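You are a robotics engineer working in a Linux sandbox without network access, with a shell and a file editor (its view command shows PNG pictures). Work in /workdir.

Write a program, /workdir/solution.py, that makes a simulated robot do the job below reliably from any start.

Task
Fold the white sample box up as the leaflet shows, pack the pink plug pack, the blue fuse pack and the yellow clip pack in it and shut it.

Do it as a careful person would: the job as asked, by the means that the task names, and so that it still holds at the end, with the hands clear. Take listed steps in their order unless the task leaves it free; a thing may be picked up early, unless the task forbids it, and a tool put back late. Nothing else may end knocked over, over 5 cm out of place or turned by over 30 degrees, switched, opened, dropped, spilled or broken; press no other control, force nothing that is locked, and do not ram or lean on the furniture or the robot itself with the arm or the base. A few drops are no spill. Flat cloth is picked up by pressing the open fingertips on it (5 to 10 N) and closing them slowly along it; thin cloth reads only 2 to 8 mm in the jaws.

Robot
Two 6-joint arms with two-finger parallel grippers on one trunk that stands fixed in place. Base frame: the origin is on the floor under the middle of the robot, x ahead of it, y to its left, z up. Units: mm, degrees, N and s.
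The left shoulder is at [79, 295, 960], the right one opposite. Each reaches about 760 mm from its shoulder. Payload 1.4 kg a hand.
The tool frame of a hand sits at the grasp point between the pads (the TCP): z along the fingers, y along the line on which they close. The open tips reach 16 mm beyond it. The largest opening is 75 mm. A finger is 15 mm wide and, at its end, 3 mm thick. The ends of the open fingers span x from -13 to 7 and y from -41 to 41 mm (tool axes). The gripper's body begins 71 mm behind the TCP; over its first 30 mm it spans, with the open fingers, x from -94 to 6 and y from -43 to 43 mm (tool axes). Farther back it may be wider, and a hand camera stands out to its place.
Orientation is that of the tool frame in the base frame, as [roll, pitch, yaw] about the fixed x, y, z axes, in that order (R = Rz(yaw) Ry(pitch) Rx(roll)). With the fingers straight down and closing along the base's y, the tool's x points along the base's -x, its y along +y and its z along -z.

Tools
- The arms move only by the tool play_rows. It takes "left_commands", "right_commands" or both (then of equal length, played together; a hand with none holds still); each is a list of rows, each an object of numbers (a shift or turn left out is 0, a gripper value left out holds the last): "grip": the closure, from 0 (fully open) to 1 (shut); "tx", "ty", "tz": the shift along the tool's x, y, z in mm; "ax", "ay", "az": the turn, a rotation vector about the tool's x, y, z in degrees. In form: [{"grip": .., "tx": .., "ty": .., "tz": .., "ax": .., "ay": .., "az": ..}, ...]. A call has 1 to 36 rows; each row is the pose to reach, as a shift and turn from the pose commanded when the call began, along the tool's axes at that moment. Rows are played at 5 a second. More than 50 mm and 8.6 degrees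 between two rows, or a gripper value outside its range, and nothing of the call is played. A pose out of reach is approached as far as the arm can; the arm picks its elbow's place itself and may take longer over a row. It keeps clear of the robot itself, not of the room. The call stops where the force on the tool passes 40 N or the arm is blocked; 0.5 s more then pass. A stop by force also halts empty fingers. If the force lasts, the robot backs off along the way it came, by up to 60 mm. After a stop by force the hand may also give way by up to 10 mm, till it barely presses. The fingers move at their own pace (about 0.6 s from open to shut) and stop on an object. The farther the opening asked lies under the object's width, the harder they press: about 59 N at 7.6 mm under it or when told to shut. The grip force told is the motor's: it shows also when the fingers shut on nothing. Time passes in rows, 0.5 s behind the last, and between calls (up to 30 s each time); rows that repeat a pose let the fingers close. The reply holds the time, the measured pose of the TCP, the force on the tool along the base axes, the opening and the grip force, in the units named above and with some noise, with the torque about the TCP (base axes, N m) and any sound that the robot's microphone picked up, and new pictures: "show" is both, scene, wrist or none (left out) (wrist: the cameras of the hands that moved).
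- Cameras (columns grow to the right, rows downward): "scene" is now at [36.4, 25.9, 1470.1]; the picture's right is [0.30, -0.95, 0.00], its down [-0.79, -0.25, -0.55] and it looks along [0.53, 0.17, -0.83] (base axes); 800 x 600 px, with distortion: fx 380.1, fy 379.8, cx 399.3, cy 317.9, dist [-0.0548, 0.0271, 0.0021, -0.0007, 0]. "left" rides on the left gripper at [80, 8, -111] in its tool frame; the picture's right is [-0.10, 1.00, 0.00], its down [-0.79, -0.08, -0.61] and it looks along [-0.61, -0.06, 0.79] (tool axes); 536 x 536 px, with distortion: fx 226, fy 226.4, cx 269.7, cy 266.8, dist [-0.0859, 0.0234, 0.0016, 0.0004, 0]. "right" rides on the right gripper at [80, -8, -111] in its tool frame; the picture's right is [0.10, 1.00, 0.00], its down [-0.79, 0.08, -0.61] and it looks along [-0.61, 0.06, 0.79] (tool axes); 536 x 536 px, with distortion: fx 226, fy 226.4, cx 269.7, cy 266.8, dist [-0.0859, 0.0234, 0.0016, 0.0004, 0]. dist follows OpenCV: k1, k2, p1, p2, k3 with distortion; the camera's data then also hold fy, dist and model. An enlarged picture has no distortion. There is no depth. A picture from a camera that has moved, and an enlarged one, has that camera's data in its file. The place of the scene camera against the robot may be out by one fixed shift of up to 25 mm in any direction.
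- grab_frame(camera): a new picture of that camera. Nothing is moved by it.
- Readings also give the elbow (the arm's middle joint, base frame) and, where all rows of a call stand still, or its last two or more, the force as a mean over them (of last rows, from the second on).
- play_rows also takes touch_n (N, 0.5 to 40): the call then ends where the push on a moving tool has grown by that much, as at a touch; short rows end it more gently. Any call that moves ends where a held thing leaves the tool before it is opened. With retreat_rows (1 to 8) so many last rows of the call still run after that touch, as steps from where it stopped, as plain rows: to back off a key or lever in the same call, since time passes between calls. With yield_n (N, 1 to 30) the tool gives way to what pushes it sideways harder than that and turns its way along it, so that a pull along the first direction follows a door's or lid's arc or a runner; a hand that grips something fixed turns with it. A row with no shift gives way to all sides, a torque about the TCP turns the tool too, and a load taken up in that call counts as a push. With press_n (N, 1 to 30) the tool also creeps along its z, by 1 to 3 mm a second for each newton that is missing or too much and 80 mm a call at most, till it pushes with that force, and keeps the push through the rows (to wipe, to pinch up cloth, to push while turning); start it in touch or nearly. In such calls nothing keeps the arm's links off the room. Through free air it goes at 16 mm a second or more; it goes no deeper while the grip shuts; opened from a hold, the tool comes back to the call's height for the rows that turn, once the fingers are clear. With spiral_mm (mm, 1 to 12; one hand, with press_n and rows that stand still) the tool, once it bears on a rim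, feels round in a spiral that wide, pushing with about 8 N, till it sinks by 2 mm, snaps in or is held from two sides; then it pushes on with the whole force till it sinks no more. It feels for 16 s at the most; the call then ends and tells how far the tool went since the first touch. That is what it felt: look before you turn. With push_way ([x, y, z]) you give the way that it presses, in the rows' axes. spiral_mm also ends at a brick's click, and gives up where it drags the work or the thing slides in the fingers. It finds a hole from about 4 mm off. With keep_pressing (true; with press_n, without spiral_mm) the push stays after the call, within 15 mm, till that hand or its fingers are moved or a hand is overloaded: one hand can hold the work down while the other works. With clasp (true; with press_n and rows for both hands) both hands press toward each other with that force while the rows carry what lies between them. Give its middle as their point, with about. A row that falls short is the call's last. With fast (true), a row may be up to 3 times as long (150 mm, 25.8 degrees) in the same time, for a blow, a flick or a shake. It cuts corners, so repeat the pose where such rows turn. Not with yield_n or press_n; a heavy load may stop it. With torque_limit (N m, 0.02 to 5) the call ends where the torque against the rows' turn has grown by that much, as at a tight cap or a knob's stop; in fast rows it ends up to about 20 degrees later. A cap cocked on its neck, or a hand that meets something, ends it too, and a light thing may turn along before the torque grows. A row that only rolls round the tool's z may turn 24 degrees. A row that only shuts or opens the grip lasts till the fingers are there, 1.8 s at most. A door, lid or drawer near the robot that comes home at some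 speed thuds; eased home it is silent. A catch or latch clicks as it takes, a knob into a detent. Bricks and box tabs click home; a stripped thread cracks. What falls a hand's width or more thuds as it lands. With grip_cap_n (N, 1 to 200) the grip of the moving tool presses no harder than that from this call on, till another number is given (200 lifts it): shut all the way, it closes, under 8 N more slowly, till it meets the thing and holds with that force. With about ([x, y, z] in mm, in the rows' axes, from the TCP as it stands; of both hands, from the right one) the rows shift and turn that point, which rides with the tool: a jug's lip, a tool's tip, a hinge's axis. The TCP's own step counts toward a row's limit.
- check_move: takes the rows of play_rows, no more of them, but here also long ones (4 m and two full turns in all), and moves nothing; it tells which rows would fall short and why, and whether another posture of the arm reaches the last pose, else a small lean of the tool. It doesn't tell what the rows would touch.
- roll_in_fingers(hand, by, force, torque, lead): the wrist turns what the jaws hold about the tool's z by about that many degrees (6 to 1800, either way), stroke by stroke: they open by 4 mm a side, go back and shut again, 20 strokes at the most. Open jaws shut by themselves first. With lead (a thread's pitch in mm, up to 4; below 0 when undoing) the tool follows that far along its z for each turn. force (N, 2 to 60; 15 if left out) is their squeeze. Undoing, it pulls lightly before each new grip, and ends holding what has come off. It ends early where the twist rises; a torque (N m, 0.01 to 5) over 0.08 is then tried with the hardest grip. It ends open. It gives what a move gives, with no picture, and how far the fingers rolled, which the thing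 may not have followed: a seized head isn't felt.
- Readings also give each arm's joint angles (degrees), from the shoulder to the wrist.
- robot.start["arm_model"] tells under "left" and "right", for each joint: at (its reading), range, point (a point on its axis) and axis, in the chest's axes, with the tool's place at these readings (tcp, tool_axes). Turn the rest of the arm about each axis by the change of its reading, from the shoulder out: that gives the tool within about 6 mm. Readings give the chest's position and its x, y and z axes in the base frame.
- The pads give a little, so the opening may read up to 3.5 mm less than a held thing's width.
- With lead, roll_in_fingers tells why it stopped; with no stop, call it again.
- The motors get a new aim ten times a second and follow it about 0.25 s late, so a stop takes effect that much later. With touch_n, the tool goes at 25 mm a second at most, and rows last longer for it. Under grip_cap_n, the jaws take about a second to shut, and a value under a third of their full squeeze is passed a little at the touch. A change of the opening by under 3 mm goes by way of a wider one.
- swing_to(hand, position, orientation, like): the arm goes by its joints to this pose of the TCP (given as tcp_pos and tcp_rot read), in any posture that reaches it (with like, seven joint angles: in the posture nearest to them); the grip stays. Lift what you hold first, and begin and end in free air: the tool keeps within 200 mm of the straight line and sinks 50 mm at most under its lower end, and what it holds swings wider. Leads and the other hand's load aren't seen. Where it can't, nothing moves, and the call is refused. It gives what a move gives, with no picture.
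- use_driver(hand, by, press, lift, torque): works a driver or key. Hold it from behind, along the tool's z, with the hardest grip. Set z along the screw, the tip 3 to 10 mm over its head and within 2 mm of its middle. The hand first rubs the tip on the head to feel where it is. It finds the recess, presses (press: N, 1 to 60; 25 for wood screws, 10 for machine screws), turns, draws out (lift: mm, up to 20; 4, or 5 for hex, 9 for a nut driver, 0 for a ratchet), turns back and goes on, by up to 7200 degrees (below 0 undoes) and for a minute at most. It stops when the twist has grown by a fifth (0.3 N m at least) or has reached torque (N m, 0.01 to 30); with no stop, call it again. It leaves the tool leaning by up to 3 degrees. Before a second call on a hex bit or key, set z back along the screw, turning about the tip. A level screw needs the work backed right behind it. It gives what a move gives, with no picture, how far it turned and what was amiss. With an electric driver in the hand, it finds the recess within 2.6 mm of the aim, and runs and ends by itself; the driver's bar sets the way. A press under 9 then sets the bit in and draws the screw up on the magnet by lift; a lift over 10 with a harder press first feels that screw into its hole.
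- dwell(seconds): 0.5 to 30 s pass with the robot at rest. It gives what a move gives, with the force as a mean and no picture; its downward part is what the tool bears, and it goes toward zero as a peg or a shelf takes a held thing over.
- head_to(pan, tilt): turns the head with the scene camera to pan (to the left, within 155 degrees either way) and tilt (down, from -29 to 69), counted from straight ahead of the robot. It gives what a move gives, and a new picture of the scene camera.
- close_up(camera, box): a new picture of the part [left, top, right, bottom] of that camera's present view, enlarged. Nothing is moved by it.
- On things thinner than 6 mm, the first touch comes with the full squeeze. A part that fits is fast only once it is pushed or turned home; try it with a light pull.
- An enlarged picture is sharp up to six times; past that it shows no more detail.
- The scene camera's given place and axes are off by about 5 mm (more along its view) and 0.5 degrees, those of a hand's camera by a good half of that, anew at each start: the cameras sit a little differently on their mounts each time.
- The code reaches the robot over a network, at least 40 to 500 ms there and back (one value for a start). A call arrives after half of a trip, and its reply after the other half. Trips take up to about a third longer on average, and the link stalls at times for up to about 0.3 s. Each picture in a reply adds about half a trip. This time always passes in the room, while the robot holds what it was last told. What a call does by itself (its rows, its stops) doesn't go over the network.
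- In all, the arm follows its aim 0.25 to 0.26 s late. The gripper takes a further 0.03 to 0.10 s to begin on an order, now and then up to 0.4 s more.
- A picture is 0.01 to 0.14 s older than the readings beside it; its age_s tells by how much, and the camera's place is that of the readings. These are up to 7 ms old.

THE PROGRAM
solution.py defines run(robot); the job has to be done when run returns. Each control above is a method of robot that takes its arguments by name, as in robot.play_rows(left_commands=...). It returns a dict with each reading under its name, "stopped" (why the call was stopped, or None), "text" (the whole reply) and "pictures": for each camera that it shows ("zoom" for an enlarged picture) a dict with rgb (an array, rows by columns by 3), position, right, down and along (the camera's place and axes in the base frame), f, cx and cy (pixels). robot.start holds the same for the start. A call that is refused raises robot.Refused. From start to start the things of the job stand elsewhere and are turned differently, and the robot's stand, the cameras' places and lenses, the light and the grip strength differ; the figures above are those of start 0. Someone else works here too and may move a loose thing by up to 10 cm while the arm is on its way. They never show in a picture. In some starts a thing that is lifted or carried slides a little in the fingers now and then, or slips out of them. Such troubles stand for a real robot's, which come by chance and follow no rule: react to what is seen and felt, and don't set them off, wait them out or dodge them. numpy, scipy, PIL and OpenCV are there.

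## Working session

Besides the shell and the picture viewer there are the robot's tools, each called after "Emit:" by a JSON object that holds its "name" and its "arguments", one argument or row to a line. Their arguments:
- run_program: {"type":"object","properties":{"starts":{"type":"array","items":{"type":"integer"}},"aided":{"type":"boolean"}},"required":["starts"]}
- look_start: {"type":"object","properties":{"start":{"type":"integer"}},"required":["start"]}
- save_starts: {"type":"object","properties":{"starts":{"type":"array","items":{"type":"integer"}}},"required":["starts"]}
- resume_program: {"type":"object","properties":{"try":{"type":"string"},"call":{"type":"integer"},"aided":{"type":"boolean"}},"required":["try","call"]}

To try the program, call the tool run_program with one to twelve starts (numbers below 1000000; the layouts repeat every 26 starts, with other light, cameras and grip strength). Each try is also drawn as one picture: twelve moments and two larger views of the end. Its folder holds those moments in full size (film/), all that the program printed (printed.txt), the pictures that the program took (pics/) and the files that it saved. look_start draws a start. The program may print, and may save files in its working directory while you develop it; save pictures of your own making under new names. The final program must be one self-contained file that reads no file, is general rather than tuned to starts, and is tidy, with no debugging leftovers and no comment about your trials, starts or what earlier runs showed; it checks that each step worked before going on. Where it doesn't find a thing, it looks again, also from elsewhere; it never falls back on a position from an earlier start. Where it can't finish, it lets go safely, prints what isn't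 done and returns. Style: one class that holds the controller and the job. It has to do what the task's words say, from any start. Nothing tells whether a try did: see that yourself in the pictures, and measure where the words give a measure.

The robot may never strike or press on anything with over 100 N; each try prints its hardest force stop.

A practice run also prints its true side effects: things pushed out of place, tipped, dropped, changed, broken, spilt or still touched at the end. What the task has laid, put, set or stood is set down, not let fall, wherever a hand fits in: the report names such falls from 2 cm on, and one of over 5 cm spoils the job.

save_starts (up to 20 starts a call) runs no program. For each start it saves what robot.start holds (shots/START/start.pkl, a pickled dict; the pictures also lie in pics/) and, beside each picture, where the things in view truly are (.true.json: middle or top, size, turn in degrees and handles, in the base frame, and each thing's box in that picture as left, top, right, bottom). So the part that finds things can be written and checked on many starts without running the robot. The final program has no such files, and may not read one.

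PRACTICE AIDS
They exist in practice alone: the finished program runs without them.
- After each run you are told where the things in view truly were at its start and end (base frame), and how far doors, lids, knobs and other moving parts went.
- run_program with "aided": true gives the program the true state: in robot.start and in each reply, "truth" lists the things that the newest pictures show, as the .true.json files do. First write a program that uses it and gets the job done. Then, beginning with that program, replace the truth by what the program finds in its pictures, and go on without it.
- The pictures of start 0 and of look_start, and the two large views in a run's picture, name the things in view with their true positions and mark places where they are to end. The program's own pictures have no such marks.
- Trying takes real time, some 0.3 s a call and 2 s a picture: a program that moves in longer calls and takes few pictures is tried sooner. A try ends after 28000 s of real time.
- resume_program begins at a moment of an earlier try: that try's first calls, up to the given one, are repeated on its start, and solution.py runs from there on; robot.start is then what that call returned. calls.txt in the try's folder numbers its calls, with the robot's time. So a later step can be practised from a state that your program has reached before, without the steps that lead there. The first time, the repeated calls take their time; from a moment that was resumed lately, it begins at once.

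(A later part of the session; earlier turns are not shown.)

```bash
cd /workdir && cat src/20_see.py; cat pl.py rect.py vt2.py; ls runs | tail -30; nproc; free -g
```

```text
    # ---------------------------------------------------------------- the cameras

    @staticmethod
    def camera_pose(picture):
        axes = np.array([picture["right"], picture["down"], picture["along"]], float).T
        return pose(picture["position"], Rotation.from_matrix(axes).as_matrix())

    @staticmethod
    def project(picture, camera, points):
        local = (np.asarray(points, float) - camera[:3, 3]) @ camera[:3, :3]
        depth = np.maximum(local[..., 2], 0.35 * norm(local, axis=-1))
        x, y = local[..., 0] / depth, local[..., 1] / depth
        if picture.get("dist") is not None:
            k1, k2, p1, p2, k3 = picture["dist"]
            r2 = x * x + y * y
            k = 1 + r2 * (k1 + r2 * (k2 + r2 * k3))
            x, y = x * k + 2 * p1 * x * y + p2 * (r2 + 2 * x * x), y * k + p1 * (r2 + 2 * y * y) + 2 * p2 * x * y
        return np.stack([picture["f"] * x + picture["cx"], picture.get("fy", picture["f"]) * y + picture["cy"]], -1)

    @staticmethod
    def whiteness(picture, blur):
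        return cv2.GaussianBlur(np.asarray(picture["rgb"]).min(2).astype(np.float32), (0, 0), blur)

    @staticmethod
    def sample(image, pixels):
        return map_coordinates(image, [pixels[..., 1], pixels[..., 0]], order=1, mode="nearest")

    def top_view(self, picture, camera, image, xs, ys, height):
        """The image as seen from straight above on a level plane: rows along y, columns along x."""
        x, y = np.meshgrid(xs, ys)
        pixels = self.project(picture, camera, np.stack([x, y, np.full(x.shape, height)], -1)).astype(np.float32)
        return cv2.remap(image, pixels[..., 0], pixels[..., 1], cv2.INTER_LINEAR)

    def enlarge(self, points):
        """An enlarged scene picture that holds these points of the table frame, and its camera in that frame."""
        pixels = self.project(self.scene, self.scene_base @ self.camera_pose(self.scene), points)
        size = np.array(self.scene["rgb"].shape[1::-1])
        half = size * np.clip((np.ptp(pixels, axis=0) / size).max() * 0.55, 1 / 12, 0.5)
        middle = np.clip((pixels.min(0) + pixels.max(0)) / 2, half, size - half)
        reply = self.robot.close_up(camera="scene", box=[int(v) for v in (*(middle - half), *(middle + half))])
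        picture = reply["pictures"]["zoom"]
        return picture, self.scene_base @ self.camera_pose(picture)

    def hand_view(self, hand):
        """A picture of a hand's camera, and that camera in the table frame."""
        picture = {**self.robot.grab_frame(camera=hand)["pictures"][hand], "on hand": True}
        read = self.camera_pose(picture) @ inv(self.mount[hand])
        return picture, self.true_pose(hand, read) @ self.mount[hand] @ from_step(self.mount_error[hand])

    # ---------------------------------------------------------------- finding the flat blank

    @staticmethod
    def blank_mask(xs, ys, yaw=0.0):
        """Which cells of a grid the flat blank covers."""
        mask = np.zeros((len(ys), len(xs)), np.uint8)
        for _, _, _, outline in PANELS.values():
            corners = (np.array(outline) @ turn("z", yaw)[:2, :2].T - [xs[0], ys[0]]) / (xs[1] - xs[0])
            cv2.fillPoly(mask, [np.round(corners * 16).astype(np.int32)], 1, shift=4)
        return mask

    @staticmethod
    @cache
    def rim_points(outline, spacing):
        """Points along an outline, and their outward normals."""
        corners = np.pad(outline, ((0, 0), (0, 1)))
        points, normals = [], []
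        for a, b in zip(corners, np.roll(corners, -1, 0)):
            count = int(norm(b - a) / spacing)
            points += [a + (b - a) * (k + 0.5) / count for k in range(count)]
            normals += [np.cross(unit(b - a), [0, 0, 1])] * count
        return np.array(points), np.array(normals)

    def blank_edges(self):
        """The cut edges of the flat blank."""
        grid = np.arange(-300, 300, 0.5)
        mask = self.blank_mask(grid, grid)
        points, normals = map(np.vstack, zip(*[self.rim_points(tuple(p[3]), 4.0) for p in PANELS.values()]))
        beyond = np.round((points + 1.5 * normals + 300) * 2).astype(int)
        cut = mask[beyond[:, 1], beyond[:, 0]] == 0
        return map(np.vstack, zip((points[cut], normals[cut]), *[self.rim_points(tuple(slot), 4.0) for slot in SLOTS]))

    def search_blank(self, picture):
        """The blank's rough pose in the base frame, and how well its shape matches there."""
        camera, image = self.camera_pose(picture), self.whiteness(picture, 1.0)
        xs, ys, grid = np.arange(0, 1000, 6.0), np.arange(-700, 800, 6.0), np.arange(-282, 283, 6.0)
        heights = np.arange(600, 901, 30.0)
        views = [self.top_view(picture, camera, image, xs, ys, z) for z in heights]
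        best = (0.0, None)
        for yaw in range(-60, 61, 4):
            inside = self.blank_mask(grid, grid, yaw)
            around = cv2.dilate(inside, np.ones((7, 7), np.uint8)) - inside
            rim = inside - cv2.erode(inside, np.ones((7, 7), np.uint8))
            kernel = (inside / inside.sum() + rim / rim.sum() - 2 * around / around.sum()).astype(np.float32) / 2
            for z, view in zip(heights, views):
                _, score, _, (col, row) = cv2.minMaxLoc(cv2.filter2D(view, -1, kernel, borderType=cv2.BORDER_REPLICATE))
                if score > best[0]:
                    best = (score, pose([xs[col], ys[row], z - CARD], turn("z", yaw)))
        return best

    def fit_blank(self, picture, camera, slack):
        """The camera's pose against the flat blank, from a guess; also the share of its edges that were found."""
        points, normals = self.blank_edges()
        size = np.array(picture["rgb"].shape[1::-1])

        def outline(guess, every=1):
            at, out = points[::every].copy(), normals[::every]
            at[:, 2] = np.where(((guess[:3, 3] - at) * out).sum(1) > 0, 0.0, CARD)
            pixels = self.project(picture, guess, at)
            along = unit(self.project(picture, guess, at + np.cross([0, 0, 0.5], out)) - pixels)
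            seen = ((pixels > 6) & (pixels < size - 6)).all(1) & ~self.behind_own_hand(picture, pixels)
            return at[seen], pixels[seen], along[seen, ::-1] * [-1, 1]

        def contrast(guess):
            _, pixels, out = outline(guess, 3)
            return np.clip(self.sample(soft, pixels - 5 * out) - self.sample(soft, pixels + 5 * out), -20, 80).sum()

        soft, sharp = self.whiteness(picture, 3.0), self.whiteness(picture, 0.7)
        tries = np.linspace(-slack, slack, 13)
        camera = max((camera @ from_step([0, 0, 0, x, y, z]) for x in tries for y in tries for z in (-3, 0, 3)),
                     key=contrast)
        for reach in (14, 10, 6, 3, 3):
            at, pixels, out = outline(camera)
            offsets = np.arange(-reach, reach + 0.01, 0.25)
            line = pixels[:, None] + out[:, None] * offsets[:, None]
            fall = self.sample(sharp, line - out[:, None]) - self.sample(sharp, line + out[:, None])
            pick = (fall * np.exp(-(offsets / max(1.7 * reach, 12)) ** 2)).argmax(1)
            found = (fall.max(1) > 15) & (pick > 0) & (pick < len(offsets) - 1)
            if found.sum() < 40:
                return camera, 0.0
            edge = line[found, pick[found]]
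            fit = least_squares(lambda s: ((self.project(picture, camera @ from_step(s), at[found]) - edge)
                                           * out[found]).sum(1), np.zeros(6), loss="cauchy", f_scale=reach / 6)
            camera = camera @ from_step(fit.x)
        return camera, (abs(fit.fun) < 1.5).sum() / len(at)

    @staticmethod
    def behind_own_hand(picture, pixels):
        """Which pixels of a hand's camera its own gripper may cover."""
        x, y = abs(pixels[..., 0] - picture["cx"]) / picture["f"], (pixels[..., 1] - picture["cy"]) / picture["f"]
        return (y > -0.19) & (x < 0.52 + y) & picture.get("on hand", False)

    def find_blank(self):
        """Find the flat blank with the scene camera and lay the table frame on it."""
        for pan, tilt in ((8, 58), (35, 58), (-25, 58), (8, 42)):
            self.reading = self.robot.head_to(pan=pan, tilt=tilt)
            self.scene = self.reading["pictures"]["scene"]
            score, guess = self.search_blank(self.scene)
            if score < 15:
                continue
            self.scene_base = inv(guess)
            picture, camera = self.enlarge([(x, y, 0) for x in (-125, 125) for y in (-165, 260)])
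            camera, share = self.fit_blank(picture, camera, 1.2)
            if share > 0.6:
                self.scene_base = camera @ inv(self.camera_pose(picture))
                seen = inv(self.scene_base)
                self.table = pose(seen[:3, 3], turn("z", np.degrees(np.arctan2(seen[1, 0], seen[0, 0]))))
                self.arm_base = {h: inv(self.table) for h in HANDS}
                return
        raise Stuck("the flat box was not found")

    # ---------------------------------------------------------------- learning where the hands truly are

    def sight_fingertips(self, hand):
        """Note the rays from a hand's camera to its open fingertips, seen against the white card."""
        view = self.robot.start["pictures"][hand]
        half = self.reading[hand + "_gripper_width"] / 2 + 1.4
        tips = np.array([[6.5, -half, 15.5], [6.5, half, 15.5]])
        middle = self.project(view, self.mount[hand], tips).mean(0)
        reply = self.robot.close_up(camera=hand, box=[int(v) for v in (*(middle - 85), *(middle + 85))])
        picture = reply["pictures"]["zoom"]
        image, rays = self.whiteness(picture, 0.7), []
        for u, v in self.project(picture, self.mount[hand], tips):
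            cols, rows = np.arange(u - 40, u + 40, 0.25), np.arange(v - 40, v + 50, 0.25)
            patch = self.sample(image, np.stack(np.meshgrid(cols, rows), -1))
            dark, light = np.percentile(patch, (3, 70))
            _, labels, stats, _ = cv2.connectedComponentsWithStats((patch < (dark + light) / 2).astype(np.uint8))
            finger = 1 + stats[1:, cv2.CC_STAT_AREA].argmax()
            top = stats[finger, cv2.CC_STAT_TOP]
            across = cols[labels[min(top + 32, len(rows) - 1)] == finger]
            if top == 0 or light - dark < 40 or not 32 <= len(across) <= 100:
                return False
            rays.append([(across.mean() - picture["cx"]) / picture["f"], (rows[top] - picture["cy"]) / picture["f"]])
        self.tip_rays[hand] = tips, np.array(rays)
        return True

    def fit_arm(self, hand):
        """Fit the errors of an arm's joints, base and camera mount to all its sightings of the blank."""
        reads, cameras = map(np.array, zip(*self.sightings[hand]))
        joints = self.inverse(hand, reads)
        usual = np.array([0.7, 0.7, 1, 4, 4, 4, 20, 20, 20, 0.6, 0.6, 1.2, 2.5, 2.5, 2.5, 0.3, 0.3, 0.3])
        shoulder = pose(self.shoulder[hand])

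        def misfit(scaled):
            errors = scaled * usual
            self.joint_error[hand], self.mount_error[hand] = errors[:6], errors[12:]
            self.arm_base[hand] = inv(self.table) @ shoulder @ from_step(errors[6:12]) @ inv(shoulder)
            tool_in_camera = inv(self.mount[hand] @ from_step(errors[12:]))
            tools = self.arm_base[hand] @ self.forward(hand, joints + errors[:6])
            parts = [(to_step(inv(tools) @ cameras @ tool_in_camera) / [1, 1, 1, 0.3, 0.3, 0.3]).ravel(), scaled]
            if hand in self.tip_rays:
                tips = apply(tool_in_camera, self.tip_rays[hand][0])
                parts.append((tips[:, :2] / tips[:, 2:] - self.tip_rays[hand][1]).ravel() / 0.001)
            return np.concatenate(parts)

        return misfit(least_squares(misfit, np.zeros(18), loss="soft_l1", f_scale=3.0).x)

    def sighting_poses(self, hand):
        """Poses over the flat blank, the first one high and all unlike each other, from which much of it is seen."""
        out = -apply(inv(self.table @ self.box), self.shoulder[hand])
        *place, spin, lean, side = np.random.default_rng(0).uniform(
            (-90, -120, 40, -100, 0, -25), (70, 150, 65, 100, 42, 25), (700, 6)).T
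        rotations = turn("z", np.degrees(np.arctan2(out[1], out[0]))) @ turn("y", -lean) @ turn("x", side) @ turn("z", spin)
        tools = placed(np.transpose(place), rotations @ DOWN, (0, 0, TIP))
        raised = pose([0, 0, 60]) @ tools
        room = np.min([self.reach_room(hand, tools), self.reach_room(hand, raised),
                       self.world_gap(self.bulk(hand, tools, FULL_OPENING)) - 15], 0)
        lens, (points, _) = {**self.robot.start["pictures"][hand], "on hand": True}, self.blank_edges()
        pixels = np.array([self.project(lens, tool @ self.mount[hand], points) for tool in tools])
        seen = (((pixels > 20) & (pixels < len(lens["rgb"]) - 20)).all(-1) & ~self.behind_own_hand(lens, pixels)).mean(1)
        good = np.flatnonzero(room > 12)
        good = good[np.argsort(-seen[good])][:max(8, (seen[good] > 0.45).sum())]
        joints, chosen = self.joints_for(hand, self.box @ tools[good]), [0]
        for _ in range(6):
            chosen.append(norm(joints[:, None] - joints[chosen], axis=-1).min(1).argmax())
        return [raised[good[0]], *tools[good[chosen[1:]]]]

    def calibrate(self, hand):
        """Sight the flat blank from several poses of a hand, to learn how far its readings are off."""
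        self.sightings[hand], self.sighted_at[hand] = [], self.box
        for tool in self.sighting_poses(hand):
            self.travel(hand, pose([0, 0, 40 * (not self.sightings[hand] and tool[2, 3] < 100)]) @ tool, FULL_OPENING, np.inf)
            picture, camera = self.hand_view(hand)
            camera, share = self.fit_blank(picture, inv(self.box) @ camera, 8 / (1 + len(self.sightings[hand])))
            if share < 0.6:
                continue
            self.sightings[hand].append((self.camera_pose(picture) @ inv(self.mount[hand]), self.box @ camera))
            rays = apply(camera @ inv(self.mount[hand]), [(12, y, TIP) for y in (-46, 46)]) - camera[:3, 3]
            behind = camera[:3, 3] - rays * camera[2, 3] / rays[:, 2:]
            if hand not in self.tip_rays and np.min([outside(p[3], behind) for p in PANELS.values()], 0).max() < 1:
                self.sight_fingertips(hand)
            self.fit_arm(hand)

    def calibrated(self, hand):
        return len(self.sightings[hand]) >= 5 and apart(self.sighted_at[hand], self.box) < 2.5


import glob
open('/workdir/core.py','w').write(''.join(open(p).read() for p in sorted(glob.glob('/workdir/src/[0-8]*.py'))))
from rect import *
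import json,time,sys
np.set_printoptions(precision=0,suppress=True,linewidth=200)
def full(s,cls=BoxJob):
    j=job(s,cls); T={}
    for f in glob.glob(f'shots/{s}/pics/*.true.json'):
        d=json.load(open(f)); d=d if isinstance(d,list) else d.get('things',d); T.update({t['name']:t for t in d})
    j.packs={n:(inv(j.table)@pose(t['centre'],turn('z',t['yaw'])),np.array(t['size'])) for n,t in T.items() if n.endswith(' pack')}
    j.ground=np.vstack([j.ground]+[p[0][:3,3] for p in j.packs.values()]); return j
if __name__=='__main__':
  for s in range(13):
    j=full(s); o=[]; j.angle['near side']=88; t=time.time()
    def need(*st):
        r=j.step_room(st[0],pose()[None])[0]
        if r<=0:
            S=j.best_shift(st); j.box=j.box@S; o.append('%s %.0f>%s %.0f'%(st[0],r,to_step(j.box)[[0,1,5]],j.step_room(st[0],pose()[None])[0]))
    need('far side','front','rim'); j.angle['far side']=88; need('front','rim')
    for n in PANELS:
        if 'ear' in n: j.angle[n]=90
    need('rim','front'); j.angle.update(front=90,rim=90,inner=90)
    need('near wing','flap','far wing'); j.angle['near wing']=90; need('far wing','flap'); j.angle['far wing']=90; need('flap')
    print(s,' | '.join(o),'%.0fs'%(time.time()-t)); print('     ',[(n[0],*map(int,to_step(p[0])[[0,1,5]]),*[int(norm((apply(j.table,p[0][:3,3])-j.shoulder[h])[:2])) for h in HANDS]) for n,p in j.packs.items()])
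from core import *
import pickle
POSES=[[509.47,207.41,-24.04],[523.08,91.5,6.13],[438.55,36.56,9.38],[494.17,110.5,20.1],[447.91,195.56,15.83],[422.86,188.62,11.77],[481.6,126.06,-20.94],[458.36,42.52,-4.73],[410.2,37.25,-17.57],[549.2,150.11,25.99],[374.6,131.08,-7.47],[404.28,164.1,11.22],[499.37,137.39,0.96]]
class R: pass
def job(s,cls=BoxJob):
    r=R(); r.start=pickle.load(open(f'shots/{s}/start.pkl','rb')); r.Refused=KeyError; j=cls(r)
    x,y,a=POSES[s]; j.table=pose([x,y,750],turn('z',a)); j.arm_base={h:inv(j.table) for h in HANDS}; j.scene_base=inv(j.table); return j
if __name__=='__main__':
    ims=[]
    for s in range(12):
        j=job(s); p=j.scene; cam=j.scene_base@j.camera_pose(p)
        xs=np.arange(-200,260,2.); ys=np.arange(-420,360,2.)
        v=j.top_view(p,cam,np.asarray(p['rgb']),xs,ys,0).transpose(1,0,2)[::-1,::-1].copy()
        for x in (-150,-125,125,150,175): cv2.line(v,(0,int((258-x)/2)),(390,int((258-x)/2)),(255,0,0),1)
        cv2.putText(v,str(s),(3,18),0,.7,(255,255,0),2); ims.append(v)
    cv2.imwrite('pics/m.jpg',np.vstack([np.hstack(ims[i:i+4]) for i in (0,4,8)])[...,::-1])
from vt import *
fs=[f for a in sys.argv[1:] for f in sorted(glob.glob(a))]
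for f in fs:
    d=pickle.load(open(f,'rb')); j=mk(d['state']); pic={k:v for k,v in d['pic'].items() if isinstance(k,str)}; view=pic,d['cam']
    t=time.time(); ok=j.read_box(view,d['panels']); t=time.time()-t; T=d['truth']
    print(f[5:-4],ok,'%.1fs'%t,'%.2f'%j.agreement(view,1.5,j.box_edges(view,1.5)).mean(),to_step(j.box)[[0,1,5]],' '.join('%s %.0f/%.0f'%(short(n),j.angle[n],T.get(n,-99)) for n in d['panels']))
    draw(j,view,'/tmp/v_%s.jpg'%f[5:-4].replace('/','_'))
049_start7
050_start7
051_start7
052_start7
053_start7
054_start7
055_start7
056_start7
057_start7
058_start7
059_start7
060_start7
061_start7
062_start7
063_start7
064_start7
065_start7
066_start7
067_start7
068_start7
069_start7
070_start0
070_start5
070_start7
071_start0
071_start1
071_start10
071_start3
071_start5
071_start7
2
               total        used        free      shared  buff/cache   available
Mem:               3           0           3           0           0           3
Swap:              0           0           0
```

View /workdir/start0/pics/000_scene.png

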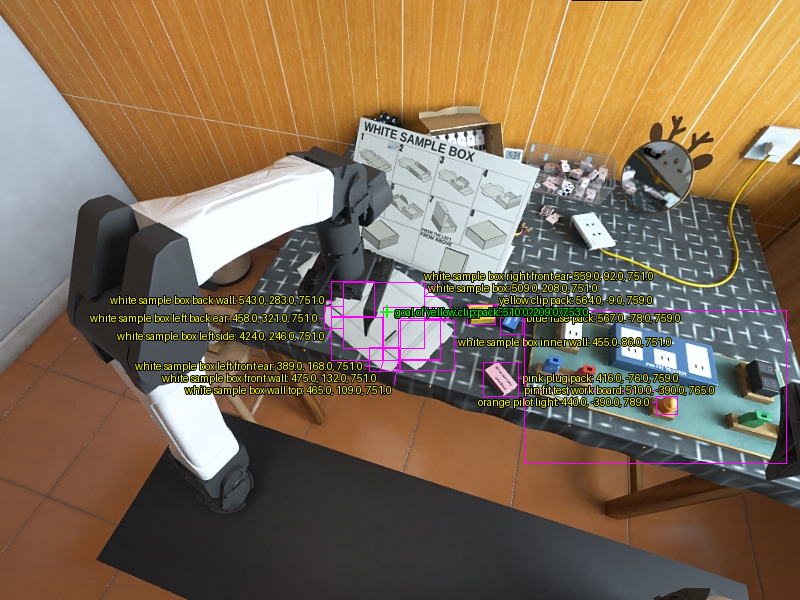

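```bash
cd /workdir && cat lg && W=170 ./lg runs/071_start5 | head -70; ls runs/071_start5 | head -50; cat exp/e31.py; cat exp/e43.py
```

```text
#!/bin/sh
d=${1:-$(ls -d /workdir/runs/* | tail -1)}; echo $d; grep -v '\[\] $' $d/log.txt | grep -v "grab_frame\|\[''\] $" | cut -c1-${W:-260}
runs/071_start5
# [408.3 177.1 740.   11.7] [('pink', [-92.0, -225.0, -122.0]), ('blue', [-30.0, -320.0, 166.0]), ('yell', [18.0, -258.0, -121.0])]
# 17   cal left 5 True [ 0.2 -0.   0.1 -1.   2.  -1.7] res [0.4 0.2 0.5 0.2 0.4 0.5] sag [ 0.1 -0.  -0.   0.1  0.1  0.1]
# 19   cal left 6 True [ 0.2 -0.   0.3 -1.2  2.  -1.7] res [0.4 0.3 0.5 0.2 0.3 0.5] sag [ 0.  -0.  -0.   0.1  0.1  0.1]
# 21   cal left 7 True [ 0.1 -0.1  0.7 -1.5  1.9 -2.1] res [0.7 0.3 0.7 1.1 0.8 0.6] sag [-0.  -0.   0.1 -0.   0.  -0. ]
# 23 LOOK t65/84/6 0.92 [-0.7  0.   0. ] 
# 36   cal right 5 True [-0.   0.   0.5 -0.   0.7 -3. ] res [1.  0.9 0.6 0.5 0.8 0.8] sag [ 0.  -0.1  0.1  0.1  0.  -0. ]
# 38   cal right 6 True [-0.   0.   0.5  0.   0.7 -3. ] res [1.  0.9 0.6 0.5 0.7 0.7] sag [ 0.   0.   0.   0.1  0.1 -0.1]
# 40 LOOK t120/152/10 0.92 [-0.7  0.   0. ] 
#   pinch near side 30 left [-71.5   0. ] (1, 0)
# 42   glance 0.81 [-1.4  0.  -0.8]
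# 48 LOOK t146/193/13 0.88 [8.6 0.3 0.1] NS=22/24
#   pinch near side 30 left [-71.5   0. ] (1, 0)
# 50   glance 0.74 [-1.  -0.3 -0.6]
# 56 LOOK t173/235/16 0.88 [20.3  1.5  0.6] NS=32/34
#   pinch near side 30 left [-71.5   0. ] (1, 0)
# 58   glance 0.74 [-0.8 -0.5 -0.7]
# 64 LOOK t201/280/19 0.83 [20.   1.3  0.6] NS=67/68
#   pinch near side 30 left [-71.5  22. ] (1, 0)
# 66   glance 0.84 [-0.6  0.  -0.3]
# 74 LOOK t239/349/22 0.83 [20.   1.3  0.5] NS=77/79
#   slide [-20. -15.   0.]
# 76   glance 0.81 [-1.   0.  -0.4]
# 83 LOOK t268/409/28 0.87 [  1.4 -12.2   0.7] NS=76/77
#   pinch far side 30 left [71.5  0. ] (-1, 0)
# 86   glance 0.91 [0.3 0.5 0. ]
# 92 LOOK t297/478/31 0.87 [  1.9 -12.4   0.7] FS=8/6
#   pinch far side 30 left [71.5  0. ] (-1, 0)
# 94   glance 0.91 [0. 0. 0.]
# 100 LOOK t325/532/34 0.89 [-18.8 -10.2  -0.8] FS=36/26
#   pinch far side 30 left [71.5  0. ] (-1, 0)
# 103   glance 0.53 [ 4.5 -3.   2.4]
# 105 LOOK t339/563/36 0.89 [-18.8 -10.2  -0.8] 
# 114 LOOK t375/656/38 0.87 [-20.   -9.9  -0.8] FS=70/71
#   pinch far side 30 left [71.5  0. ] (-1, 0)
# 116   glance 0.00 [0. 0. 0.]
# 118 LOOK t387/675/39 0.87 [-20.   -9.9  -0.8] 
# 127 LOOK t423/752/41 0.88 [-20.2  -9.7  -0.8] FS=80/79
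# 129   glance 0.71 [-3.   0.4  0.3]
# 139 LOOK t475/866/47 0.87 [-20.2  -9.7  -0.8] FS=68/67 FBE=96/97
# 144   glance 0.82 [0.3 0.3 0.2]
# 156 LOOK t535/1010/52 0.86 [-20.2  -9.7  -0.8] NS=70/71 NBE=100/100
# 160   glance 0.89 [-0.7  1.8  0.1]
# 171 LOOK t590/1138/58 0.86 [-20.2  -9.4  -0.7] FS=67/66 FFE=98/96
# 173   glance 0.62 [0.7 1.2 0.4]
# 183 LOOK t640/1242/64 0.87 [-20.2  -8.8  -0.8] NS=75/77 NFE=45/44
# 185   glance 0.66 [1.2 2.1 0.5]
# 197 LOOK t693/1362/69 0.85 [-20.5  -8.5  -1. ] NS=76/78 NFE=92/90
#   pinch far side 30 left [71.5 22. ] (-1, 0)
# 200   glance 0.85 [ 0.6  0.9 -0.4]
# 208 LOOK t722/1416/72 0.85 [-20.8  -8.5  -1. ] FS=80/80
#   pinch rim 30 left [   0.  -104.6] (1, 15)
# 210   glance 0.52 [ 2.7 -3.7 -1.4]
# 212 LOOK t736/1446/73 0.85 [-20.8  -8.5  -1. ] 
217 play_rows 753.1 [([0.3, -0.5, 2.4], 43.2), ([0.1, 0.6, 0.1], 0.0)] ['stopped in row 20 (left hand): the held thing left the tool; the commanded pose is now the measur
# 222 LOOK t762/1512/76 0.82 [-20.1  -4.   -0.7] rim=6/3 inner=0/12
#   pinch rim 30 left [   0.  -104.6] (1, 15)
# 224   glance 0.44 [ 3.5 -4.5 -2.3]
# 226 LOOK t775/1532/77 0.82 [-20.1  -4.   -0.7] 
# 235 LOOK t806/1581/80 0.85 [-19.7   8.   -1. ] rim=13/2 inner=0/16
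#   pinch rim 30 left [   0.  -104.6] (1, 15)
# 237   glance 0.80 [ 0.2 -2.3  0.1]
# 245 LOOK t838/1645/83 0.85 [-17.5  31.6  -1.2] rim=19/1 inner=0/23
#   pinch rim 30 left [   0.  -104.6] (1, 15)
# 249   glance 0.75 [ 0.5 -1.1  0.3]
# 257 LOOK t872/1682/86 0.83 [-14.3  55.6  -2.4] rim=20/1 inner=0/24
#   pinch rim 30 left [   0.  -104.6] (1, 15)
# 259   glance 0.74 [-0.3 -1.2  0.2]
# 267 LOOK t904/1711/89 0.80 [-9.9 80.9 -3.2] rim=21/1 inner=0/26
#   pinch rim 30 left [   0.  -104.6] (1, 15)
calls.txt
film
film.png
log.txt
look_023.pkl
look_040.pkl
look_048.pkl
look_056.pkl
look_064.pkl
look_074.pkl
look_083.pkl
look_092.pkl
look_100.pkl
look_105.pkl
look_114.pkl
look_118.pkl
look_127.pkl
look_139.pkl
look_156.pkl
look_171.pkl
look_183.pkl
look_197.pkl
look_208.pkl
look_212.pkl
look_222.pkl
look_226.pkl
look_235.pkl
look_245.pkl
look_257.pkl
look_267.pkl
look_277.pkl
packs.pkl
pics
printed.txt
solution.py
states.pkl
def run(robot):
    j=Dev(robot,STATE)
    rows=np.array([(101,3,-45,0,0,0,3,0),(80,2,-45,0,1,0,4,0),(69,14,-45,0,4,-1.5,6,0),(58,35,-42,0,3,-1.5,8,0),(46,50,-38,0,2,-1.5,8,0),(31,61,-34,10,2,-1,8,0),(14,68,-29,20,2,0,8,0),(-2,69,-24,25,2,1,6,0),(-16,66,-22,25,2,2.5,4,0),
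      (-17,58,-22,25,2,7,4,0),(-17,52,-22,25,2,13,3,0),(-17,49,-22,25,2,15,3,6),(-17,48,-22,25,2,15,3,6),(-17,47,-22,25,2,15,3,6),(-18,41,-10,22,1,13,3,0),(-17,33,0,21,1,10,3,0),(-13,27,0,16,1,6,3,0),(-7,26,0,8,1,3,3,1)])
    h='right'; way=(h,j.crease_frame('front'),1,0); tools,aims=j.straddling(way,rows[:,:6])
    tr=j.trace; j.trace=lambda h,m,e: j.opening[h]>1 and j.where(h)[2,3]<75 and tr(h,m,e)
    j.follow(h,tools,aims,rows[:,3],rows[:,6],rows[:,7],grip_cap_n=25)
    j.save(); j.snap('b',(0,-50,20),100)

def outer(x,z,r,w,*rest): return (x-w*np.cos(np.radians(r)),z-w*np.sin(np.radians(r)),r,w,*rest)
def run(robot):
    j=Dev(robot,STATE); z=np.zeros(3)
    def go(way,rows,**k):
        rows=np.array(rows,float); tools,aims=j.straddling(way,rows[:,:6]); h=way[0]
        j.say(h,'room',j.reach_room(h,aims).min().round(),'gap',j.other_gap(h,j.bulk(h,aims,rows[0,3])).min().round(),rows[-1,:6])
        for t,a,r in zip(tools,aims,rows):
            j.move(h,[a],8.,r[3],5*int(r[7]),**k)
            if r[6]<5: j.settle(h,r[6])
            j.trace(h,apply(t,(0,0,16))-j.tip(h),z)
    j.shown=['back','lid','flap']
    R=('right',j.crease_frame('front'),1,8)
    L=('left',j.crease_frame('back'),-1,0)
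    rest=41
    def row(back,lid,flap,ml,off=0,a=25):
        A=dict(back=back,lid=lid,flap=flap); F=j.panel_pose('flap',A)
        p=apply(F,(0,217.6+a,-1.5-off))[1:]; c=apply(F,(0,217.6,1.5))[1:]; l=apply(j.panel_pose('lid',A),(0,104.7,1.5))[1:]
        mf=(0.035+0.0025*(flap-rest))*(off==0)
        f=np.linalg.solve([[-(p-c)[1],(p-c)[0]],[-(p-l)[1],(p-l)[0]]],[mf*1000,ml*1000])
        return (-61.5-p[0],p[1],-50,0,f[0],-f[1])
    for roll,w,x,zz in ((-33,62,-10,71),(-28,58,-9,61),(-23,56,-8,52)):
        go(L,[outer(3,36,roll,w,5.1,1,9,0)]); go(R,[(x,zz,-50,0,5.1,2.5,9,0)])
    go(L,[outer(3,33,-20,54,4.5,5,9,0)]); j.save()
    go(R,[(20,70,-50,0,0,0,9,0)])
    go(L,[outer(5,33,-10,60,0,12,9,1),outer(5,33,-10,60,0,18,9,1)]); j.save()
    go(L,[outer(5,35,-10,60,0,0,9,0),outer(15,110,-10,60,0,0,9,0)])
    for t in (5,10,30,30): j.robot.dwell(seconds=t); j.robot.grab_frame(camera='right'); j.say(t,j.tr()[:90])
    j.snap('c',(0,0,30),110)
```

```bash
cd /workdir && cat exp/e38.py | cut -c1-200; for r in 061 064 068 069; do W=125 ./lg runs/${r}_start7 | grep -v ' room ' | awk 'NR<3 || NR%2==0' | head -32; done
```

```text
def outer(x,z,r,w,*rest): return (x-w*np.cos(np.radians(r)),z-w*np.sin(np.radians(r)),r,w,*rest)
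def run(robot):
    j=Dev(robot,STATE); z=np.zeros(3)
    def go(way,rows,**k):
        rows=np.array(rows,float); tools,aims=j.straddling(way,rows[:,:6]); h=way[0]
        j.say(h,'room',j.reach_room(h,aims).min().round(),'gap',j.other_gap(h,j.bulk(h,tools,20)).min().round(),j.world_gap(j.bulk(h,tools,20)).min().round())
        j.follow(h,tools,aims,rows[:,3],rows[:,6],rows[:,7],**k)
    def to(way,row): j.travel(way[0],j.straddling(way,[row])[0][0],row[3])
    j.shown=['back','lid','flap','near wing','far wing','near back ear','far back ear']
    R=('right',j.crease_frame('front'),1,8)
    j.verbose=False
    to(R,(-20,62,0,34,0,0)); go(R,[(-20,55,0,34,0,0,3,0),(-20,10,0,34,0,0,4,0),(-3.3,10,0,0,0,0,9,1)],grip_cap_n=40)
    S=pose([35,0,0],turn('z',-5)); j.box=j.box@S
    go(R,[(-1,13,-12,0,0,0,4,0)]); j.verbose=True
    L=('left',j.crease_frame('back'),-1,0)
    to(L,(178,40,-45,0,0,0)); go(L,[(172,12,-45,0,0,0,9,0),(130,14,-45,0,0,0,9,0)])
    go(R,[(-3.3,10,0,0,0,8,9,0)]); j.look('right'); j.save()
    go(L,[(122,45,-45,0,0,-1.5,9,0),(104,80,-45,0,1,-1,9,0),(80,104,-43,0,1,-1,9,0),(54,119,-40,0,1.5,0,9,0),(6,131,-40,0,1.5,0,9,0),(-28,127,-42,0,2,1,6,0)])
    j.save()
    go(R,[outer(1.5,10,0,24,1,0,9,1),outer(1.5,36,0,24,1,0,3,0),outer(1.5,37,-22,40,1,0,3,0),outer(1.5,36,-45,40,1.5,0,3,0),outer(1.5,36,-45,0,1.5,0,3,1)])
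    j.save()
    go(L,[(-70,97,-25,0,1.5,2,6,0),(-80,80,-22,0,1,2,5,0),(-84,68,-20,0,1,2.5,5,0)]); j.snap('a',(0,0,30),110)
    go(L,[(-87,58,-20,0,1,3,9,0),(-88,47,-20,0,1,4,9,1)]); j.save(); j.snap('b',(0,0,30),110)
runs/061_start7
# 423 miss [-0.7 -2.  -2.8] ex [-0. -1. -2.] F [-2. -1.  1.] w8 back=-0 lid=0 flap=96 NW=93 FW=88 NBE=89 FBE=83
# 427 miss [1.6 4.  4. ] ex [1. 2. 2.] F [-1. -2. 10.] w9 back=9 lid=7 flap=96 NW=93 FW=88
# saved 429 
# 433 miss [0.9 0.1 1.2] ex [ 1. -3.  1.] F [-2.  2. -1.] w0 back=30 lid=13 flap=96 NW=93 FW=88
# 437 miss [0.1 0.  3.1] ex [ 0. -0.  2.] F [-2.  2. -0.] w0 back=57 lid=11 flap=96 NW=93 FW=88
# 441 miss [ 1.2 -3.   0.6] ex [ 2. -1.  2.] F [-0.  1.  1.] w0 back=91 lid=16 flap=96 NW=93 FW=88
# 444 miss [-0.2  1.5  0.1] ex [-0.  1.  0.] F [-1. -2.  1.] w24 back=91 lid=15 flap=96 NW=93 FW=88
# 448 miss [-0.   0.3  6.6] ex [-0.  1.  9.] F [ 0. -2. -2.] w24 back=91 lid=16 flap=96 NW=93 FW=88
# 452 miss [-0.   0.3  2.5] ex [-0.  2. 12.] F [ 0. -0. -1.] w24 back=91 lid=16 flap=96 NW=93 FW=88
# 456 miss [-0.2 -1.6 -1.2] ex [ 0.  2. 10.] F [-2. -2. -0.] w40 back=91 lid=16 flap=96 NW=93 FW=88
# 460 miss [-2.5 -5.7 -9.2] ex [-3. -6.  0.] F [-0.  0.  1.] w0 back=91 lid=20 flap=96 NW=93 FW=88
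# 464 miss [-1.8 -3.6 -6.8] ex [ -5. -10.  -8.] F [-0. -1.  3.] w0 back=91 lid=19 flap=96 NW=93 FW=88
# 467 miss [ 1.5 -2.   3.7] ex [ 1. -1.  2.] F [-2.  2.  0.] w0 back=91 lid=57 flap=96 NW=93 FW=88
# 471 miss [ 1.8 -3.6 -7.4] ex [ 3. -4. -2.] F [-2.  3.  4.] w0 back=91 lid=72 flap=96 NW=93 FW=88
# 475 miss [ 1.7 -3.7 -6.2] ex [ 5. -8. -9.] F [-3.  4.  8.] w1 back=91 lid=72 flap=96 NW=93 FW=88
# 480 miss [  2.   -9.1 -13.8] ex [ 1. -5. -5.] F [0. 4. 9.] w0 back=91 lid=72 flap=96 NW=93 FW=88
# 484 miss [  2.   -7.7 -13.7] ex [  4. -15. -15.] F [-5.  9. 13.] w1 back=91 lid=72 flap=96 NW=93 FW=88
# 488 miss [  2.1  -8.1 -24.1] ex [  6. -16. -16.] F [-2.  9. 20.] w1 back=91 lid=72 flap=96 NW=93 FW=88
# 492 miss [  1.8  -7.7 -24.1] ex [  8. -16. -16.] F [-3.  9. 19.] w1 back=91 lid=72 flap=95 NW=93 FW=88
# saved 495 
runs/064_start7
# 470 miss [-2.6 -1.7  5. ] ex [0. 0. 0.] F [0. 0. 1.] w0 back=91 lid=68 flap=96 NW=93 FW=88
# 474 miss [-1.4 -2.7  3.9] ex [0. 0. 0.] F [ 0. -1. -1.] w0 back=91 lid=68 flap=96 NW=93 FW=88
# 478 miss [-0.6 -6.3  1.1] ex [0. 0. 0.] F [-1. -1.  0.] w0 back=91 lid=68 flap=112 NW=93 FW=88
# 483 miss [ 2.7 -4.3  8.5] ex [0. 0. 0.] F [ 1. -0.  1.] w0 back=87 lid=90 flap=96 NW=93 FW=88
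# 487 miss [ 2.6 -6.   8.9] ex [0. 0. 0.] F [-3. -0.  1.] w0 back=91 lid=91 flap=96 NW=93 FW=88
# 491 miss [ 3.6 -8.3  5.4] ex [0. 0. 0.] F [ 1.  2. 12.] w0 back=91 lid=93 flap=96 NW=93 FW=88
# 495 miss [ 2.3 -6.9  3.4] ex [0. 0. 0.] F [3. 0. 2.] w0 back=91 lid=93 flap=96 NW=93 FW=88
# 499 miss [-0.2 -2.4  4.7] ex [0. 0. 0.] F [-0.  1.  0.] w0 back=88 lid=86 flap=96 NW=93 FW=88
runs/068_start7
# 546 LOOK [-27.4   2.6  -0.5] front=89 rim=89 inner=90 back=83 lid=67 flap=41 FS=89 FFE=90 FBE=83 FW=88 NS=89 NFE=90 NBE=89 
# 550 miss [-2.   0.6 -0.1] ex [0. 0. 0.] F [-1.  0. -1.] w0 back=82 lid=66 flap=41
# 556 miss [ 2.1 -0.3  6. ] ex [0. 0. 0.] F [-1. -2.  1.] w0 back=82 lid=67 flap=50
# 560 miss [-0.8 -0.7 -0.8] ex [0. 0. 0.] F [-0. -0.  0.] w66 back=82 lid=67 flap=50
# 565 miss [1.7 1.  1.3] ex [0. 0. 0.] F [-0.  1.  0.] w66 back=82 lid=67 flap=54
# 568 miss [ 1.9 -2.3  6.6] ex [0. 0. 0.] F [ 0. -0.  2.] w0 back=83 lid=68 flap=62
# 572 miss [ 2.8 -2.8  6.3] ex [0. 0. 0.] F [ 2. -2.  3.] w0 back=83 lid=69 flap=78
# 576 miss [ 2.9 -3.6  5.4] ex [0. 0. 0.] F [-1. -2.  1.] w0 back=83 lid=70 flap=96
# 580 miss [ 3.3 -4.5  4.8] ex [0. 0. 0.] F [ 3. -3.  1.] w0 back=84 lid=70 flap=118
# saved 584 
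# 588 miss [  4.7 -15.1  -3.5] ex [0. 0. 0.] F [-1. -2.  1.] w0 back=80 lid=64 flap=108
# 592 miss [  4.3  31.2 -17.6] ex [0. 0. 0.] F [-2.  3.  9.] w54 back=87 lid=65 flap=135
# 596 miss [ 4.1 17.8  3.9] ex [0. 0. 0.] F [-0. -2. 12.] w61 back=87 lid=96 flap=-60
# saved 599 
# 603 miss [0.9 4.5 1.6] ex [0. 0. 0.] F [ 1. -0. -1.] w60 back=60 lid=61 flap=-9
# 10 rim=89.0 lid=60.7 front=89.3 inner=90.0 flap=-8.7 NFE=89.5 FW=87.5 NW=91.3 back=60.0 FS=89
# 30 rim=89.0 lid=60.6 front=89.3 inner=90.1 flap=-8.6 NFE=89.5 FW=87.5 NW=91.3 FS=89.8 back=59
runs/069_start7
# 579 miss [ 2.7  8.6 -0.8] ex [0. 0. 0.] F [0. 3. 1.] w63 back=85 lid=70 flap=106
# 583 miss [ 2.3 10.5 -2.9] ex [0. 0. 0.] F [4. 4. 1.] w63 back=84 lid=74 flap=119
# 587 miss [ 1.5 17.4 -6.1] ex [0. 0. 0.] F [-1.  4.  2.] w57 back=85 lid=75 flap=132
# 591 miss [ 1.7 18.  -6. ] ex [0. 0. 0.] F [-0.  1.  6.] w54 back=85 lid=80 flap=138
# 594 miss [-1.6 -0.1  1.1] ex [0. 0. 0.] F [ 2. -1. -2.] w0 back=86 lid=83 flap=92
# 598 miss [7.1 9.9 4.1] ex [0. 0. 0.] F [ 1. -0. 22.] w60 back=87 lid=96 flap=83
# 601 miss [2.8 6.6 0.5] ex [0. 0. 0.] F [-1.  1. -0.] w60 back=87 lid=96 flap=83
# 5 rim=89.0 front=89.3 inner=90.0 flap=83.4 NFE=89.5 lid=96.0 back=87.3 FS=89.8 NBE=89.3 NW=9
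# 30 rim=89.0 front=89.3 inner=90.0 flap=83.4 NFE=89.5 lid=96.0 back=87.3 FS=89.8 NBE=89.3 NW=9
```

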